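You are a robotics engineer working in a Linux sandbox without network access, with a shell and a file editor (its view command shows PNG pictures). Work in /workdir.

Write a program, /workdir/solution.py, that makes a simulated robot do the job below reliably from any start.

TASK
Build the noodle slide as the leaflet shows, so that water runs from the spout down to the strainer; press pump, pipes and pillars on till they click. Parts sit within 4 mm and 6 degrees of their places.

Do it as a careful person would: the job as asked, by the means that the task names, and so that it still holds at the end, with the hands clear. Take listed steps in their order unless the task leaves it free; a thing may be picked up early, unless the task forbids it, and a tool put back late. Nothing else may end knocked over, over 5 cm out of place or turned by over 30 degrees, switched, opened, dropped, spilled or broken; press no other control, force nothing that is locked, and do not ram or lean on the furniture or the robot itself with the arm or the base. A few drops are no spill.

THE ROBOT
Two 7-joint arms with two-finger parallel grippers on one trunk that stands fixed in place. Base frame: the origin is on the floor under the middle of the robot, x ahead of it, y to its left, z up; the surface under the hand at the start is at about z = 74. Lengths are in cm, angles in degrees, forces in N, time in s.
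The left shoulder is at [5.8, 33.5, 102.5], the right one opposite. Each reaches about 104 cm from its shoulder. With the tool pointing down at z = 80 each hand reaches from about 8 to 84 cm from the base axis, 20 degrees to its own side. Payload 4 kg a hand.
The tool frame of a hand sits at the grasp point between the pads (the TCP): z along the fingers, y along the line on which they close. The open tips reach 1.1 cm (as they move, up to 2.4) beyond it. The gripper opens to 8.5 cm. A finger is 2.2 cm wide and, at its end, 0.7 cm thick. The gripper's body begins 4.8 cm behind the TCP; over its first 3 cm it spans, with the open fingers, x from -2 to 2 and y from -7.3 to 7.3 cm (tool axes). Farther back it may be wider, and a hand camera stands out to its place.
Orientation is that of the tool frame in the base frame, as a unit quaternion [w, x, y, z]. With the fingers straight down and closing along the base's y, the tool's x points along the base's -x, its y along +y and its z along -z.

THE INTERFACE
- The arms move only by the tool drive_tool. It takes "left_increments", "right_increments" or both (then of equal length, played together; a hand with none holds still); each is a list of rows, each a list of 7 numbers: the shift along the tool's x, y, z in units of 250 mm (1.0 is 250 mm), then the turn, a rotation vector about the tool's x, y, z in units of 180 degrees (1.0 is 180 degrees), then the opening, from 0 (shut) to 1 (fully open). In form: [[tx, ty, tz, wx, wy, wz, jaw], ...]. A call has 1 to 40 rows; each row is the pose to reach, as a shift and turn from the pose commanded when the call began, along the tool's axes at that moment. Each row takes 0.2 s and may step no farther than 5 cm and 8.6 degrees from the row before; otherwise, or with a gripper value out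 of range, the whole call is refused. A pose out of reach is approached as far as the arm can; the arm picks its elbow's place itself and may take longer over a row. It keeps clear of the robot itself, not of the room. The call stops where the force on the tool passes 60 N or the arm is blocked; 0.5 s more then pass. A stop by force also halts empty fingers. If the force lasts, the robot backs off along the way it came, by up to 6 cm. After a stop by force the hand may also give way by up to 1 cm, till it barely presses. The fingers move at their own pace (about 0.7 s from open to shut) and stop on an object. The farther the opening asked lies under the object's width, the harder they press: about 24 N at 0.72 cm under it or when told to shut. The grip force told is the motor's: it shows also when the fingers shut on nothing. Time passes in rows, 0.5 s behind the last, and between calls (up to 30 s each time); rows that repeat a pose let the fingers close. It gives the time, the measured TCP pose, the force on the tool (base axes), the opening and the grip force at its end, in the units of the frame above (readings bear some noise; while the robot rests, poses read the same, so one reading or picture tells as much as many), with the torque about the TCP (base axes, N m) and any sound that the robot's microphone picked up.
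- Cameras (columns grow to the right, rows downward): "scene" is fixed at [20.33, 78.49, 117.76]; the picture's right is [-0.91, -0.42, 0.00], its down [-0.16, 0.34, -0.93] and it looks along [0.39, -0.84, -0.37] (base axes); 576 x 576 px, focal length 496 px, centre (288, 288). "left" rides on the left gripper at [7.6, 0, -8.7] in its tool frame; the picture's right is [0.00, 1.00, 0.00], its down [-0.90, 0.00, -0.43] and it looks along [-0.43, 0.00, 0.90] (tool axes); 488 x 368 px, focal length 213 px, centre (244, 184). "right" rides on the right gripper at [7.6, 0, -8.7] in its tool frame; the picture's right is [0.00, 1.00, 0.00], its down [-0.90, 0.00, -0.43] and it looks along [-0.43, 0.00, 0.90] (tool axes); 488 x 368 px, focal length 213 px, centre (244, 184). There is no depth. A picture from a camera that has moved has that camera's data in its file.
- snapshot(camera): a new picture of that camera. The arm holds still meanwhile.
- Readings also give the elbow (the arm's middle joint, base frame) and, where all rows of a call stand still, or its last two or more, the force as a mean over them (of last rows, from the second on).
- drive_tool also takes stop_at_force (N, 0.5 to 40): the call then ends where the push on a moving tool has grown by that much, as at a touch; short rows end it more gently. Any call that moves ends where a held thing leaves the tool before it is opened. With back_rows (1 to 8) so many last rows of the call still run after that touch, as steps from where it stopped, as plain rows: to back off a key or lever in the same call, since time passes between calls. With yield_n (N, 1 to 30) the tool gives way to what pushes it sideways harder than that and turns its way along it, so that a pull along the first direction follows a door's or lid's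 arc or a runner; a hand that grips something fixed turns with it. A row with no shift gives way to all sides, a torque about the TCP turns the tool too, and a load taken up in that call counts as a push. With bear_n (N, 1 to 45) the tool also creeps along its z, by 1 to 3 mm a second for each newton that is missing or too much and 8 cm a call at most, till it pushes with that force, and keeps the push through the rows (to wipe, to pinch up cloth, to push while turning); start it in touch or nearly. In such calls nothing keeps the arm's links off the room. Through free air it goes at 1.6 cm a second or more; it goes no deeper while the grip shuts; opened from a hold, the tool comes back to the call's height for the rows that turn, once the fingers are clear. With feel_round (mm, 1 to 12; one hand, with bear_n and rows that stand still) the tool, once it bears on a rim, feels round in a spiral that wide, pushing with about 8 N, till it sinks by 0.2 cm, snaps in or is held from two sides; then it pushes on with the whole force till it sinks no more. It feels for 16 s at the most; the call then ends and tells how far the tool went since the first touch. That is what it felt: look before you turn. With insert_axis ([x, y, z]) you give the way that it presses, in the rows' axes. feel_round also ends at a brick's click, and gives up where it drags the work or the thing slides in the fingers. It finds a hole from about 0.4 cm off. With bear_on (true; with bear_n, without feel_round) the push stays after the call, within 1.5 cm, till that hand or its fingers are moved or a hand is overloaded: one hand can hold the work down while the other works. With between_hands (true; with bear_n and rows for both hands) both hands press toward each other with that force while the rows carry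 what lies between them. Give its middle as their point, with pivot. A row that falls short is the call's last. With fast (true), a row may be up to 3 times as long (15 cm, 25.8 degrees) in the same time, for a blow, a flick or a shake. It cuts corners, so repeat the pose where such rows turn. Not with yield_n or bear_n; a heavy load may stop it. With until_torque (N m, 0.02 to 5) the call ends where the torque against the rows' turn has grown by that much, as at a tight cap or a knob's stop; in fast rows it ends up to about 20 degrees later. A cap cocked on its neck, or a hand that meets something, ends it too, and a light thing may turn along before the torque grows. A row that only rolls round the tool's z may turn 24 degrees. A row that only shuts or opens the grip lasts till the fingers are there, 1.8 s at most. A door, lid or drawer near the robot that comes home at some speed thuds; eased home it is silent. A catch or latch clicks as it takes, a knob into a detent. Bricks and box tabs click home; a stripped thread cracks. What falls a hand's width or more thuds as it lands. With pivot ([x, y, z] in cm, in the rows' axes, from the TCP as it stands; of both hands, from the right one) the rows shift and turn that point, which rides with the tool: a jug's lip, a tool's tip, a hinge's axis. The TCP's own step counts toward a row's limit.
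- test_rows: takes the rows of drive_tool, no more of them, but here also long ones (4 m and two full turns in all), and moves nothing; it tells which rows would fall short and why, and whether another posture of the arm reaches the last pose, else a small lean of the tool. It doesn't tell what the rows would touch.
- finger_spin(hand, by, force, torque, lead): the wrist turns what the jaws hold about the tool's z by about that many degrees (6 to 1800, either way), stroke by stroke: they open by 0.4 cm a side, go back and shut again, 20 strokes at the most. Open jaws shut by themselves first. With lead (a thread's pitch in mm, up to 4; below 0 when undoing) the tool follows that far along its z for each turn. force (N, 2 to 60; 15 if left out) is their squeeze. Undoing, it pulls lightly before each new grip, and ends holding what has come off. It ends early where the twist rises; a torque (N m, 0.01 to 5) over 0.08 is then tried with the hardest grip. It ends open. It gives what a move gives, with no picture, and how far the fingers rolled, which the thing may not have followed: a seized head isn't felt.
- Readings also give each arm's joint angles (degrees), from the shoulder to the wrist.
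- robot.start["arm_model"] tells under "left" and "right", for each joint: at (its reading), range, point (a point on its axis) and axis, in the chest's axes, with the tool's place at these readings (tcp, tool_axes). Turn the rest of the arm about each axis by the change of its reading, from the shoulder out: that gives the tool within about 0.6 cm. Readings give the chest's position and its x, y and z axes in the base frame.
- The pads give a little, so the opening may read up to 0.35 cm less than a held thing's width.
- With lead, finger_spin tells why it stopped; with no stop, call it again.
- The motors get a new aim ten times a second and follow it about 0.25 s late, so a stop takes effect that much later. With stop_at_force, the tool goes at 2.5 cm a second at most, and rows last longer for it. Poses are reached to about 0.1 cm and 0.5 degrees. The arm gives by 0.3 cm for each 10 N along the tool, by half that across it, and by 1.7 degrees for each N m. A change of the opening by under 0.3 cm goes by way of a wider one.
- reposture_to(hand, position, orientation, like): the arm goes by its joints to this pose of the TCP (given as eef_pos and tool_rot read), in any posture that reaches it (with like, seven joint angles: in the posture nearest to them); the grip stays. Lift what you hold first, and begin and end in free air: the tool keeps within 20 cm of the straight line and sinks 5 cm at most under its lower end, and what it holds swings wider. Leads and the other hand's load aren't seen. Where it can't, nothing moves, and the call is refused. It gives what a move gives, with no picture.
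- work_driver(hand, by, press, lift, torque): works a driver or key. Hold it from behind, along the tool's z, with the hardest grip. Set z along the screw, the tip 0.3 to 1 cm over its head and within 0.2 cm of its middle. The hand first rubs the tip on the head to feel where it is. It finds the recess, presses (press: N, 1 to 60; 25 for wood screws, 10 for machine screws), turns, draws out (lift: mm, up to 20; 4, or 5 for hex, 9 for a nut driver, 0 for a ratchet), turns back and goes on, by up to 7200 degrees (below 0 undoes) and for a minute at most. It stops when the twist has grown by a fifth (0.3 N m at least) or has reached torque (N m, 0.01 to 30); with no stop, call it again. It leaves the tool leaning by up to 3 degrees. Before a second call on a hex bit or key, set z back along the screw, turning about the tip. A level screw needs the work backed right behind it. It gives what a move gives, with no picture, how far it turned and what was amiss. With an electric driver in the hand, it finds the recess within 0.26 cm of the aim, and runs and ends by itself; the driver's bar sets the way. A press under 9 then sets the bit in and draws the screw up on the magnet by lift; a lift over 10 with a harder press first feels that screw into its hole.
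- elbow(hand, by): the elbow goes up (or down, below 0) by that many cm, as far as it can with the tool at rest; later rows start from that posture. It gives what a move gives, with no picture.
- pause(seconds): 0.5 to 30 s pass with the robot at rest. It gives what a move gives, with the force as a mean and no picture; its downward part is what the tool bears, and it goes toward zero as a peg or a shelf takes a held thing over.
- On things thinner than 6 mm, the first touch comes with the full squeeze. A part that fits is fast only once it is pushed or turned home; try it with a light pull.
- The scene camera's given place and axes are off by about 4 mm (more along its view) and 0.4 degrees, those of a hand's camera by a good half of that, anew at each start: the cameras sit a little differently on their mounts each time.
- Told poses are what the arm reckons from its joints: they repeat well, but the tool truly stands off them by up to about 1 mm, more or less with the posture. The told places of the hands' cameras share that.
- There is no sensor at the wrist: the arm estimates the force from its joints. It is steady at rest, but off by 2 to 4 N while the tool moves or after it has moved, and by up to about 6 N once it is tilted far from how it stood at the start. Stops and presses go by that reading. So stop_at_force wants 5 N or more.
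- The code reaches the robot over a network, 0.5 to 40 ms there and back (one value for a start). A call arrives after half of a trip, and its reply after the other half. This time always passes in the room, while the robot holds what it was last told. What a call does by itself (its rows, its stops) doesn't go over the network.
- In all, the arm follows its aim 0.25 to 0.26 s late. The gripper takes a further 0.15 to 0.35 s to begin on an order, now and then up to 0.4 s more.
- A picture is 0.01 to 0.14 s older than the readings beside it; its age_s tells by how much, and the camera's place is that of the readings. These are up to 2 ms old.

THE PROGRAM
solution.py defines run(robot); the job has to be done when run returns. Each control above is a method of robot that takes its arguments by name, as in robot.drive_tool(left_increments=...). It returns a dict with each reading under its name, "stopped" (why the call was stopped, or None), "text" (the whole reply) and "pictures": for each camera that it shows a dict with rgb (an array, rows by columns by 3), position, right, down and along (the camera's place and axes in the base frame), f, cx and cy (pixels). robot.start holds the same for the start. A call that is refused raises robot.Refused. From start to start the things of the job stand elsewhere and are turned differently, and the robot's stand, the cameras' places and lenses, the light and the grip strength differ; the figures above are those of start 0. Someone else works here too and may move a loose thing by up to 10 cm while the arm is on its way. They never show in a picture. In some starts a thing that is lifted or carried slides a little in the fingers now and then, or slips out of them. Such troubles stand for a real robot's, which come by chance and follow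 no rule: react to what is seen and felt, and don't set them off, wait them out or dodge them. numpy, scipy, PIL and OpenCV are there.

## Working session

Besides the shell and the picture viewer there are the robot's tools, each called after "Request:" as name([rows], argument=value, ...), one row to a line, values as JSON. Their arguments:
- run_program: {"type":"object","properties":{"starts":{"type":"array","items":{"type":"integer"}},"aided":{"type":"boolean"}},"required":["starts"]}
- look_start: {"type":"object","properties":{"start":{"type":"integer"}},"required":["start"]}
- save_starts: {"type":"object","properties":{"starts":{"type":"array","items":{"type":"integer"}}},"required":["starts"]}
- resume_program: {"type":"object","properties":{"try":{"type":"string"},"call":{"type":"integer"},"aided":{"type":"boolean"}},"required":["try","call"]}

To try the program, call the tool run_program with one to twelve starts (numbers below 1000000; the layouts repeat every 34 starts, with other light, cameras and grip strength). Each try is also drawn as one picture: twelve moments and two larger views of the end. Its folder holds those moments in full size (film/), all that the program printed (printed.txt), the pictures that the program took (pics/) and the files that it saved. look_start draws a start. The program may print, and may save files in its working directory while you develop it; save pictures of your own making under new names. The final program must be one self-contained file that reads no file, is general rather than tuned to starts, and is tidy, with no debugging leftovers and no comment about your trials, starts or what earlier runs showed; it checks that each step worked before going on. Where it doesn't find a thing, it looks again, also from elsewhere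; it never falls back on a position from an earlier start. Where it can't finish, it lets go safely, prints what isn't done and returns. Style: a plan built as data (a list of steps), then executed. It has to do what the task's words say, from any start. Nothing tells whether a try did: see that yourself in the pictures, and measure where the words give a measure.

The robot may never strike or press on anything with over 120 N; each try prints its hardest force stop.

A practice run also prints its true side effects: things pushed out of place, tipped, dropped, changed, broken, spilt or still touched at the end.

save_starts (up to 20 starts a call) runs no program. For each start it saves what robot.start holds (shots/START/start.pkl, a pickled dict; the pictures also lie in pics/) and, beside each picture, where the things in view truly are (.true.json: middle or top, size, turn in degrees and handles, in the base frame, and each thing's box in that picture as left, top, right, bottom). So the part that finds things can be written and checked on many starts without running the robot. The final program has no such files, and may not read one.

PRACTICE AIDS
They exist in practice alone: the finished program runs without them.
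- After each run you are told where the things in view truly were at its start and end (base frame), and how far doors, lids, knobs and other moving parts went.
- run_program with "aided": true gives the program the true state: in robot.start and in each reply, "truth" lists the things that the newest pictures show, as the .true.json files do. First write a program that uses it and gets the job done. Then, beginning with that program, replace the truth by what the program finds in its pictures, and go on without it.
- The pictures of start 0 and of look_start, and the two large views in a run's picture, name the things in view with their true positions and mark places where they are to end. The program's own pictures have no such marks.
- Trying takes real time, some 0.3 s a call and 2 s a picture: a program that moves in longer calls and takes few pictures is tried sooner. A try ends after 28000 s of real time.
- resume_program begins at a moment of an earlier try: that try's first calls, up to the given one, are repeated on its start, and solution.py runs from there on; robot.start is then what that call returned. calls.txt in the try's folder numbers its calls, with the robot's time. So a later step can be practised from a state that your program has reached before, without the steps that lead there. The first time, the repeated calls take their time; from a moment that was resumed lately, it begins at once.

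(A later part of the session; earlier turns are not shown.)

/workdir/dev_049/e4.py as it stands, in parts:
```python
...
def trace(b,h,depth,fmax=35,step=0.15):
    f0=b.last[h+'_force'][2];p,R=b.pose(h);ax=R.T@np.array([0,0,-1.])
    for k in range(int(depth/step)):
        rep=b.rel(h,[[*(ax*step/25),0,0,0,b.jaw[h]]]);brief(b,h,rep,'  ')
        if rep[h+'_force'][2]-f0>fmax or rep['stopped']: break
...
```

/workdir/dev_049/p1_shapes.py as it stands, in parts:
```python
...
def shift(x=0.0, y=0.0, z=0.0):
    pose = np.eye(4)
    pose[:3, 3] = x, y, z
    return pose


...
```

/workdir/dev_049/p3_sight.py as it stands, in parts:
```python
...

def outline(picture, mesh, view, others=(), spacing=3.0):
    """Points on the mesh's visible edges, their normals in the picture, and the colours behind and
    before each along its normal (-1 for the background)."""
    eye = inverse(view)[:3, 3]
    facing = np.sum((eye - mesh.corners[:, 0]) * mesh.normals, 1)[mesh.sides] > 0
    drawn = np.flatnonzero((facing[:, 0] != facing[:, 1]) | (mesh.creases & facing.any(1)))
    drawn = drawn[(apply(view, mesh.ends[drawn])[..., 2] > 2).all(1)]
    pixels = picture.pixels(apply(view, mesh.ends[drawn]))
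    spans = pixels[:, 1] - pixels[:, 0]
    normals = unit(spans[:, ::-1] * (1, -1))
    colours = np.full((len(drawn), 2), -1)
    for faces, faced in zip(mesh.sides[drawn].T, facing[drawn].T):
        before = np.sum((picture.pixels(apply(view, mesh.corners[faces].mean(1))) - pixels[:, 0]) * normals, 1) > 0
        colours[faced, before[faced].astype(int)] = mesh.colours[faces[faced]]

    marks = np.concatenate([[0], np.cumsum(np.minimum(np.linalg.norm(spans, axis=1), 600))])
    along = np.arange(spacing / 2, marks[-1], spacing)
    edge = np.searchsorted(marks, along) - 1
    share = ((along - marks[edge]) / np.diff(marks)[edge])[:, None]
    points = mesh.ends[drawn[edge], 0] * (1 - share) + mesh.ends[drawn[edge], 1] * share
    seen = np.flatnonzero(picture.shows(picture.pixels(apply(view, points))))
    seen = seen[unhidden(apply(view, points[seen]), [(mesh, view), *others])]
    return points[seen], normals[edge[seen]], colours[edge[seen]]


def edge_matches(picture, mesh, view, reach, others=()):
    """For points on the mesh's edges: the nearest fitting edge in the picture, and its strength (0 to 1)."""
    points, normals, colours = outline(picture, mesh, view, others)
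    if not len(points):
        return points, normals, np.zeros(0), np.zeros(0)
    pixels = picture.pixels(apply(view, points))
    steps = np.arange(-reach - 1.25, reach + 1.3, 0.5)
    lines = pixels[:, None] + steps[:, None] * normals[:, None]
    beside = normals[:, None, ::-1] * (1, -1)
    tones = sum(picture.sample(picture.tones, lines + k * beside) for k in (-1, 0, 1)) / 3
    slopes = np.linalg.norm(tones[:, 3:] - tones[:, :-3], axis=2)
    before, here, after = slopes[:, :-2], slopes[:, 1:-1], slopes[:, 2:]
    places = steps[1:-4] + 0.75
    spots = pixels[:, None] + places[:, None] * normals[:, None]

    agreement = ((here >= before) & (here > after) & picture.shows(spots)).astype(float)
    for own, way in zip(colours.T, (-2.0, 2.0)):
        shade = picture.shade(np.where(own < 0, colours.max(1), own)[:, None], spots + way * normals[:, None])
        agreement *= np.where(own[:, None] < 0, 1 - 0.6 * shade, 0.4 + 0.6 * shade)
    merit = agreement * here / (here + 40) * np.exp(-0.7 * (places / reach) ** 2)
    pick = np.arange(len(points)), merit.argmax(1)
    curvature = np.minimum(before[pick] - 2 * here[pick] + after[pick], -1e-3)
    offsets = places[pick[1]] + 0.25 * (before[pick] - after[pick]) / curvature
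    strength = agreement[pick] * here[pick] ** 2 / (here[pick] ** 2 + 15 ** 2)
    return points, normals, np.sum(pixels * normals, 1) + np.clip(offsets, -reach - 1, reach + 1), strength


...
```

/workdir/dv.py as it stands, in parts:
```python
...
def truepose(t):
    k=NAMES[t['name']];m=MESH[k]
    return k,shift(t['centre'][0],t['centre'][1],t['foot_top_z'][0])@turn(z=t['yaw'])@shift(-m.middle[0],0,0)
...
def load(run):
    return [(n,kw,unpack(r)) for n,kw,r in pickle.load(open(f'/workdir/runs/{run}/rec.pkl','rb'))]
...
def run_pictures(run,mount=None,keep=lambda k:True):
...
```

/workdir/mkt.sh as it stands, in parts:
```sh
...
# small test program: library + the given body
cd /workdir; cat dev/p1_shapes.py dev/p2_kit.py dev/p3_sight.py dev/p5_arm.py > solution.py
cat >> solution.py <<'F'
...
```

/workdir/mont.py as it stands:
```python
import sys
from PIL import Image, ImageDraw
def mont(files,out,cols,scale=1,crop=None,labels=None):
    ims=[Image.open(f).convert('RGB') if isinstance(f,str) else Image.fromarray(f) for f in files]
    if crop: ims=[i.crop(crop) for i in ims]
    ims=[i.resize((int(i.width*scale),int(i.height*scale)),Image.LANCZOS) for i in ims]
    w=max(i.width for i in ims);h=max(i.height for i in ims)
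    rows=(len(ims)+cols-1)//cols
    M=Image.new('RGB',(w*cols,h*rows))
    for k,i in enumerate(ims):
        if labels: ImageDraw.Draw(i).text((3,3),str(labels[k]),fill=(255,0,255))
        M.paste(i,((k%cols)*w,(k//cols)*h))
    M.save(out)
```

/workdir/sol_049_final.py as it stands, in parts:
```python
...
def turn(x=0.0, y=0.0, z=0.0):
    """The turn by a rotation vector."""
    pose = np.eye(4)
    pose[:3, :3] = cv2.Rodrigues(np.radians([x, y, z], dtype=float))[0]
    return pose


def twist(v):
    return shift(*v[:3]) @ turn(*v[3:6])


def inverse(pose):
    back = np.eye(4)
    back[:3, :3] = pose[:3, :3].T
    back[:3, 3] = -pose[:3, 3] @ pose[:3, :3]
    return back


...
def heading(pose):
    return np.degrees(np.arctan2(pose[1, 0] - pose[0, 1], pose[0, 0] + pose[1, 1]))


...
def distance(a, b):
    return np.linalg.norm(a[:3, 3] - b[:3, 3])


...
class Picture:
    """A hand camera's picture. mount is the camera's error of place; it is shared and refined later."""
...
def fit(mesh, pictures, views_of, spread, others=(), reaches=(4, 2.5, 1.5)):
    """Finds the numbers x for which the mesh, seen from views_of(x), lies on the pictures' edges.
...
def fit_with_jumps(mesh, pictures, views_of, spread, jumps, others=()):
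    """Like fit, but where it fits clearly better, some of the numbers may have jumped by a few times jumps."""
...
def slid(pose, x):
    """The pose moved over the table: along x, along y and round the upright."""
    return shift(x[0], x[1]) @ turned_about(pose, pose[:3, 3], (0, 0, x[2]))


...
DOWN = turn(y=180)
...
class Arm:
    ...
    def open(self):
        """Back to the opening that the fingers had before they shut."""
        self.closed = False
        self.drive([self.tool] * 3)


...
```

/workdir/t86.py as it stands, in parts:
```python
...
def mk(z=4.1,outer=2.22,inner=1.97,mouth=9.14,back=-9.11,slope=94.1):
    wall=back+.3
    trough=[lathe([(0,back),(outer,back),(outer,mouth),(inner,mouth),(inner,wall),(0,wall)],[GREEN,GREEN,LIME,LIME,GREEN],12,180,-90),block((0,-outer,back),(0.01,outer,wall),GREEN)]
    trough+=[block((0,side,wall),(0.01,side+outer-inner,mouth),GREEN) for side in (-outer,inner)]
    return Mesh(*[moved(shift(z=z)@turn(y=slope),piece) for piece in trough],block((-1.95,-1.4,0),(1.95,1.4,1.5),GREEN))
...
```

View /workdir/v/a.png

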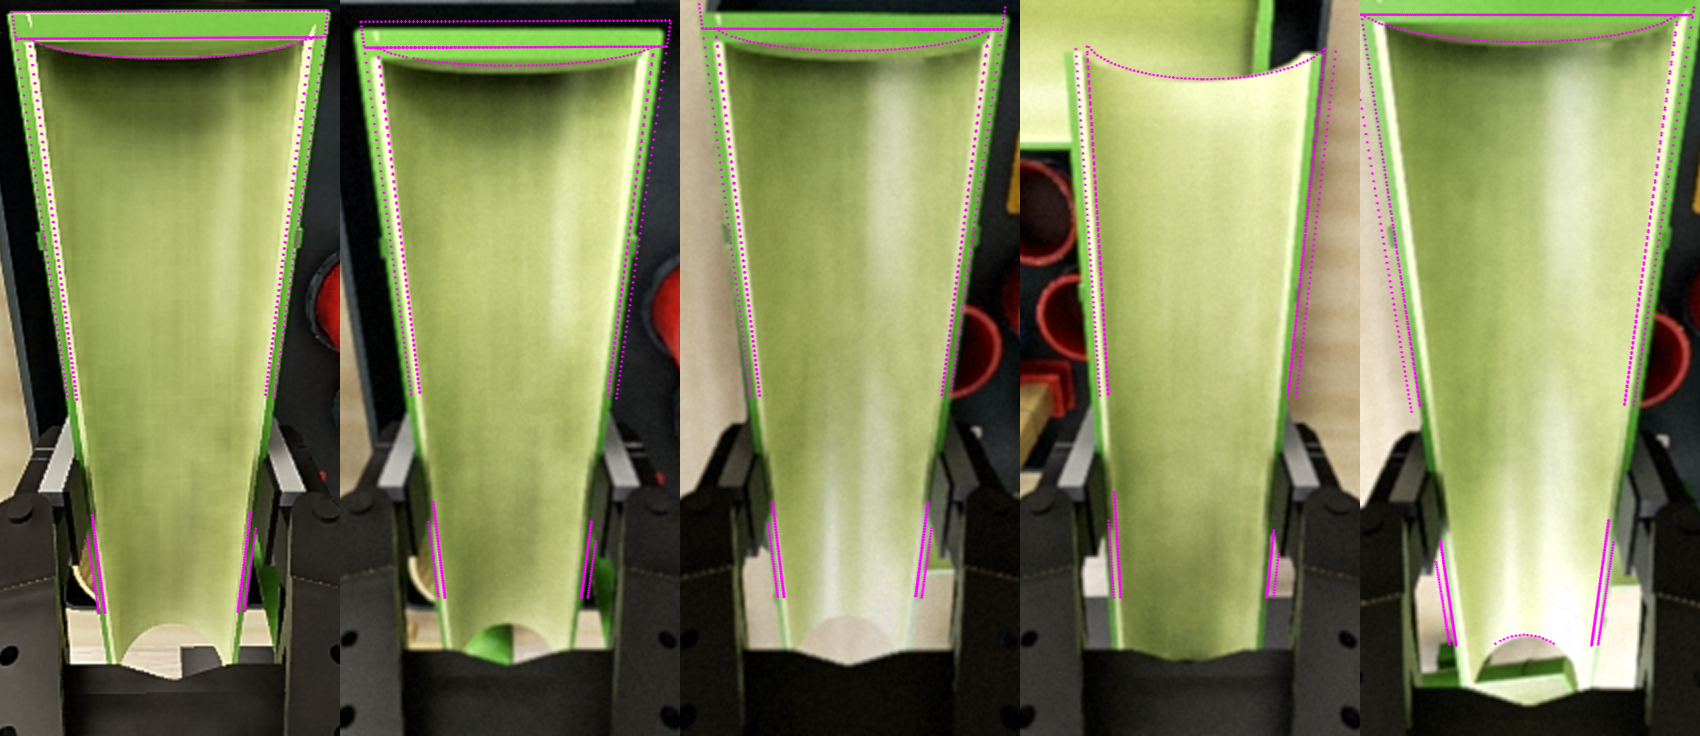

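```bash
cd /workdir; export OMP_NUM_THREADS=1 OPENBLAS_NUM_THREADS=1; cat > t90.py <<'EOF'
# collect (pick picture, hover picture) pairs of chutes
from dv import *
import re
out=[]
def slim(p):
    return dict(rgb=p.rgb.astype(np.uint8),f=p.focal,cx=p.centre[0]+.5,cy=p.centre[1]+.5,right=p.told[:3,0],down=p.told[:3,1],along=p.told[:3,2],position=p.told[:3,3]),p.w,p.mount,p.gains
def chute(p):
    c=[(np.linalg.norm(t['centre']-p.tool[:3,3]),t) for t in p.truth or [] if t['name']=='green chute']
    if not c: return None
    dd,t=min(c,key=lambda v:v[0])
    if dd>5 or t['tilt']>3: return None
    return t
for d in sorted(sum((glob.glob(f'runs/{p}*') for p in sys.argv[1:]),[])):
    run=d[5:];tr=open(f'runs/{run}/trace.txt').read()
    pairs=[(int(a),int(b)) for a,b in re.findall(r'\[(\d+)\]\s+pick ->  w4\.[34].*\n\[(\d+)\]\s+check_hold',tr)]
    P={p.call:p for p in run_pictures(run,keep=lambda k:any(k in q for q in pairs))[0]}
    for a,b in pairs:
        if a in P and b in P and chute(P[a]) and chute(P[b]) and truepose(chute(P[a]))[1][2,3]<74.3: out.append((run,a,b,slim(P[a]),slim(P[b]),chute(P[a]),chute(P[b])))
pickle.dump(out,open('chutes.pkl','wb'));print(len(out))
EOF
cat > t91.py <<'EOF'
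from dv import *
exec(open('t86.py').read().split('S=[]')[0].split('import re,collections,os')[1])
D=pickle.load(open('chutes.pkl','rb'))
V=[(mk(inner=i,z=z),sp) for i,z,sp in eval(sys.argv[1])];R=[]
for run,a,b,pa,pb,ta,tb in D:
    pa,pb=Picture(*pa),Picture(*pb);A,B=truepose(ta)[1],truepose(tb)[1];r=[]
    for m,sp in V:
        back,axes=inverse(pa.pose),turn(z=heading(pa.tool@DOWN))[:3,:3]
        x,s=fit(m,[pa],lambda x:[back@slid(A,axes@x)],(.05,.1,2));A1=slid(A,axes@x)
        x,s=fit_with_jumps(m,[pa],lambda x:[back@slid(A1,axes@x)],(.2,.1,1),(.35,0,0));A2=slid(A1,axes@x)
        view,hold=inverse(pb.pose)@pb.tool,inverse(pa.tool)@A2
        x,s=fit_with_jumps(m,[pb],lambda x:[view@twist(x)@hold],sp,(0.35,0,0.35,0,4,0))
        e=(inverse(B)@pb.tool@twist(x)@hold)[:3,3];r.append((distance(A2,A),np.hypot(*e[:2]),abs(e[2]),s))
    R.append(r)
    if np.array(r)[:,:2].max()>.4: print(run,a,b,'tilt',tb['tilt'],*[np.round(v[:2],2) for v in r],flush=True)
R=np.array(R);print('median',np.median(R,0).round(2).tolist());print('p95',np.percentile(R,95,axis=0).round(2).tolist());print('over .4',(R[...,1]>.4).sum(0))
EOF
time timeout 300 python t90.py 044 043 033 031 030; time timeout 250 python t91.py "[(1.97,4.1,(0.08,0.03,0.04,0.2,0.5,0.5)),(2.03,4.1,(0.08,0.03,0.04,0.2,0.5,0.5)),(2.03,4.1,(0.08,0.03,0.1,0.2,1,0.5))]"
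```

```text
170
030_start68 455 459 tilt 0 [0.01 0.07] [0.03 0.04] [0.03 0.69]
031_start81 267 272 tilt 0 [0.16 0.06] [0.03 1.13] [0.03 1.14]
031_start84 312 316 tilt 0 [0.12 0.08] [0.03 0.09] [0.03 0.89]
033_start105 316 321 tilt 0 [0.92 0.76] [0.06 0.01] [0.06 0.01]
033_start106 248 252 tilt 0 [0.08 0.1 ] [1.43 1.28] [1.43 1.28]
033_start106 289 293 tilt 0 [0.05 0.03] [1.09 1.18] [1.09 1.19]
033_start108 289 293 tilt 0 [1.95 1.86] [0.13 0.1 ] [0.13 0.1 ]
033_start109 306 310 tilt 0 [0.13 0.06] [1.39 1.43] [1.39 1.44]
033_start112 269 273 tilt 0 [0.07 0.17] [0.06 0.49] [0.06 0.65]
033_start112 290 295 tilt 0 [0.11 0.09] [0.09 0.08] [0.09 0.68]
033_start112 310 314 tilt 0 [0.09 1.11] [0.12 0.13] [0.12 0.13]
033_start112 349 354 tilt 0 [1.52 1.54] [0.08 0.06] [0.08 0.06]
043_start146 398 402 tilt 0 [0.1  0.08] [0.09 0.1 ] [0.09 0.47]
043_start147 408 413 tilt 0 [0.18 0.06] [0.71 1.51] [0.71 1.75]
043_start149 440 445 tilt 0 [0.12 0.03] [0.81 1.45] [0.81 1.6 ]
044_start151 255 259 tilt 0 [0.03 0.05] [0.05 0.57] [0.05 0.66]
044_start153 279 283 tilt 0 [0.14 0.2 ] [0.12 0.56] [0.12 0.17]
044_start153 298 303 tilt 1 [0.13 0.2 ] [0.1  0.45] [0.1  0.61]
044_start154 269 274 tilt 0 [0.13 0.13] [0.88 0.89] [0.88 0.89]
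044_start154 291 295 tilt 0 [0.18 0.08] [1.66 1.76] [1.66 1.76]
044_start175 245 249 tilt 0 [0.09 0.02] [0.08 0.83] [0.08 0.71]
median [[0.09, 0.08, 0.1, 0.47], [0.07, 0.07, 0.03, 0.62], [0.07, 0.07, 0.04, 0.62]]
p95 [[0.18, 0.17, 0.25, 0.52], [0.16, 0.71, 0.13, 0.7], [0.16, 0.8, 0.14, 0.7]]
over .4 [ 4 13 16]
real	1m0.308s
user	0m58.325s
sys	0m2.002s

real	1m42.182s
user	1m39.966s
sys	0m2.297s
```

```bash
cd /workdir; md5sum solution.py sol_049_final.py runs/049_start30/solution.py; diff -r dev dev_049; ps aux --sort=-%cpu | head -3 | cut -c1-140
```

```text
851245482a7611b10edad9c003cc7929  solution.py
851245482a7611b10edad9c003cc7929  sol_049_final.py
851245482a7611b10edad9c003cc7929  runs/049_start30/solution.py
diff -r dev/p2_kit.py dev_049/p2_kit.py
38c38
<     back, wall, mouth, outer, inner = -9.11, -8.81, 9.14, 2.22, 2.03
---
>     back, wall, mouth, outer, inner = -9.11, -8.81, 9.14, 2.22, 1.97
USER       PID %CPU %MEM    VSZ   RSS TTY      STAT START   TIME COMMAND
root        50  1.4  0.0      0     0 ?        S    Dec23  17:43 [kswapd0]
```

```bash
cd /workdir; export OMP_NUM_THREADS=1 OPENBLAS_NUM_THREADS=1; cp dev_049/p2_kit.py dev/p2_kit.py; grep -n -A42 "^class Mesh" dev/p1_shapes.py; cat > t92.py <<'EOF'
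# chutes: long edges sampled thinly
import dv
from dv import *
src=open('dev/p3_sight.py').read();src=src[src.index('def outline('):src.index('def edge_matches')]
exec(src.replace('np.minimum(np.linalg.norm(spans, axis=1), 600))','np.minimum(np.linalg.norm(spans, axis=1), 600)*mesh.w[drawn])'),dv.__dict__)
exec(open('t86.py').read().split('S=[]')[0].split('import re,collections,os')[1])
D=pickle.load(open('chutes.pkl','rb'))[int(sys.argv[2])::2];V=[];R=[];rng=np.random.default_rng(0)
for i,w in eval(sys.argv[1]):
    m=mk(inner=i);m.w=np.where(np.linalg.norm(m.ends[:,1]-m.ends[:,0],axis=1)>15,w,1);V.append(m)
for run,a,b,pa,pb,ta,tb in D:
    pa,pb=Picture(*pa),Picture(*pb);A,B=truepose(ta)[1],truepose(tb)[1];r=[];off=rng.uniform(.5,1.3)*rng.choice((-1,1))
    for m in V:
        back,axes=inverse(pa.pose),turn(z=heading(pa.tool@DOWN))[:3,:3]
        x,s=fit(m,[pa],lambda x:[back@slid(A,axes@x)],(.05,.1,2));A1=slid(A,axes@x)
        x,s=fit_with_jumps(m,[pa],lambda x:[back@slid(A1,axes@x)],(.2,.1,1),(.35,0,0));A2=slid(A1,axes@x);e=[]
        for o in (0,off):
            view,hold=inverse(pb.pose)@pb.tool,shift(o)@inverse(pa.tool)@A2
            x,s=fit_with_jumps(m,[pb],lambda x:[view@twist(x)@hold],(0.08,0.03,0.04,0.2,0.5,0.5),(0.35,0,0.35,0,4,0))
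            e.append(np.hypot(*(inverse(B)@pb.tool@twist(x)@hold)[:2,3]))
        r.append((distance(A2,A),*e,s))
    R.append(r)
np.save(f'r{sys.argv[2]}.npy',R)
EOF
V="[(1.97,1),(1.97,.3),(2.0,.3),(2.03,.3),(2.03,.15)]"; (timeout 450 python t92.py "$V" 0 & timeout 450 python t92.py "$V" 1; wait); python -c "
import numpy as np
R=np.concatenate([np.load('r0.npy'),np.load('r1.npy')]);print(len(R),'columns: pick, hover, hover after a slide')
for k,v in enumerate($V): print(v,'over .4',(R[:,k,:3]>.4).sum(0),'median',np.median(R[:,k],0).round(2),'p95',np.percentile(R[:,k,:3],95,axis=0).round(2),'least support',R[:,k,3].min().round(2))"
```

```text
128:class Mesh:
129-    """Coloured triangles, the edges between them and a cloud of points on them."""
130-
131-    def __init__(self, *pieces):
132-        corners = np.concatenate([p[0] for p in pieces])
133-        normals = np.cross(corners[:, 1] - corners[:, 0], corners[:, 2] - corners[:, 0])
134-        areas = np.linalg.norm(normals, axis=1) / 2
135-        real = areas > 1e-6
136-        self.corners, self.normals = corners[real], unit(normals[real])
137-        self.colours = np.concatenate([p[1] for p in pieces])[real]
138-        self.low, self.high = corners.min((0, 1)), corners.max((0, 1))
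139-        self.box = np.array([(self.low, self.high)])
140-        self.middle = (self.low + self.high) / 2
141-        self.radius = np.linalg.norm(corners - self.middle, axis=2).max()
142-
143-        self.vertices, index = np.unique(self.corners.reshape(-1, 3).round(4) + 0.0, axis=0, return_inverse=True)
144-        sharing = {}
145-        for face, triple in enumerate(index.reshape(-1, 3)):
146-            for pair in itertools.combinations(sorted(triple), 2):
147-                sharing.setdefault(pair, []).append(face)
148-        self.ends = self.vertices[np.array(list(sharing))]
149-        self.sides = np.array([(faces[0], faces[-1]) for faces in sharing.values()])
150-        first, second = self.sides.T
151-        self.creases = ((np.sum(self.normals[first] * self.normals[second], 1) < 0.77)
152-                        | (self.colours[first] != self.colours[second]) | (first == second))
153-
154-        random = np.random.default_rng(0)
155-        count = int(min(5 * areas.sum(), 4000)) + 20
156-        self.cloud_faces = random.choice(real.sum(), count, p=areas[real] / areas[real].sum())
157-        mix = random.dirichlet((1, 1, 1), count)
158-        self.cloud = np.einsum("nk,nkd->nd", mix, self.corners[self.cloud_faces])
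159-        self.points = np.concatenate([self.cloud, self.vertices])
170 columns: pick, hover, hover after a slide
(1.97, 1) over .4 [  3   4 108] median [0.09 0.08 0.69 0.46] p95 [0.18 0.17 1.8 ] least support 0.1
(1.97, 0.3) over .4 [  2   4 102] median [0.09 0.08 0.79 0.43] p95 [0.17 0.24 2.  ] least support 0.06
(2.0, 0.3) over .4 [  3   6 102] median [0.07 0.07 0.72 0.51] p95 [0.16 0.18 1.78] least support 0.06
(2.03, 0.3) over .4 [  6  10 101] median [0.08 0.07 0.74 0.57] p95 [0.16 0.72 1.62] least support 0.05
(2.03, 0.15) over .4 [  4   9 103] median [0.08 0.07 0.83 0.52] p95 [0.15 0.51 1.66] least support 0.05
```

```bash
cd /workdir; diff -r dev dev_049 && md5sum solution.py sol_049_final.py
```

```text
851245482a7611b10edad9c003cc7929  solution.py
851245482a7611b10edad9c003cc7929  sol_049_final.py
```

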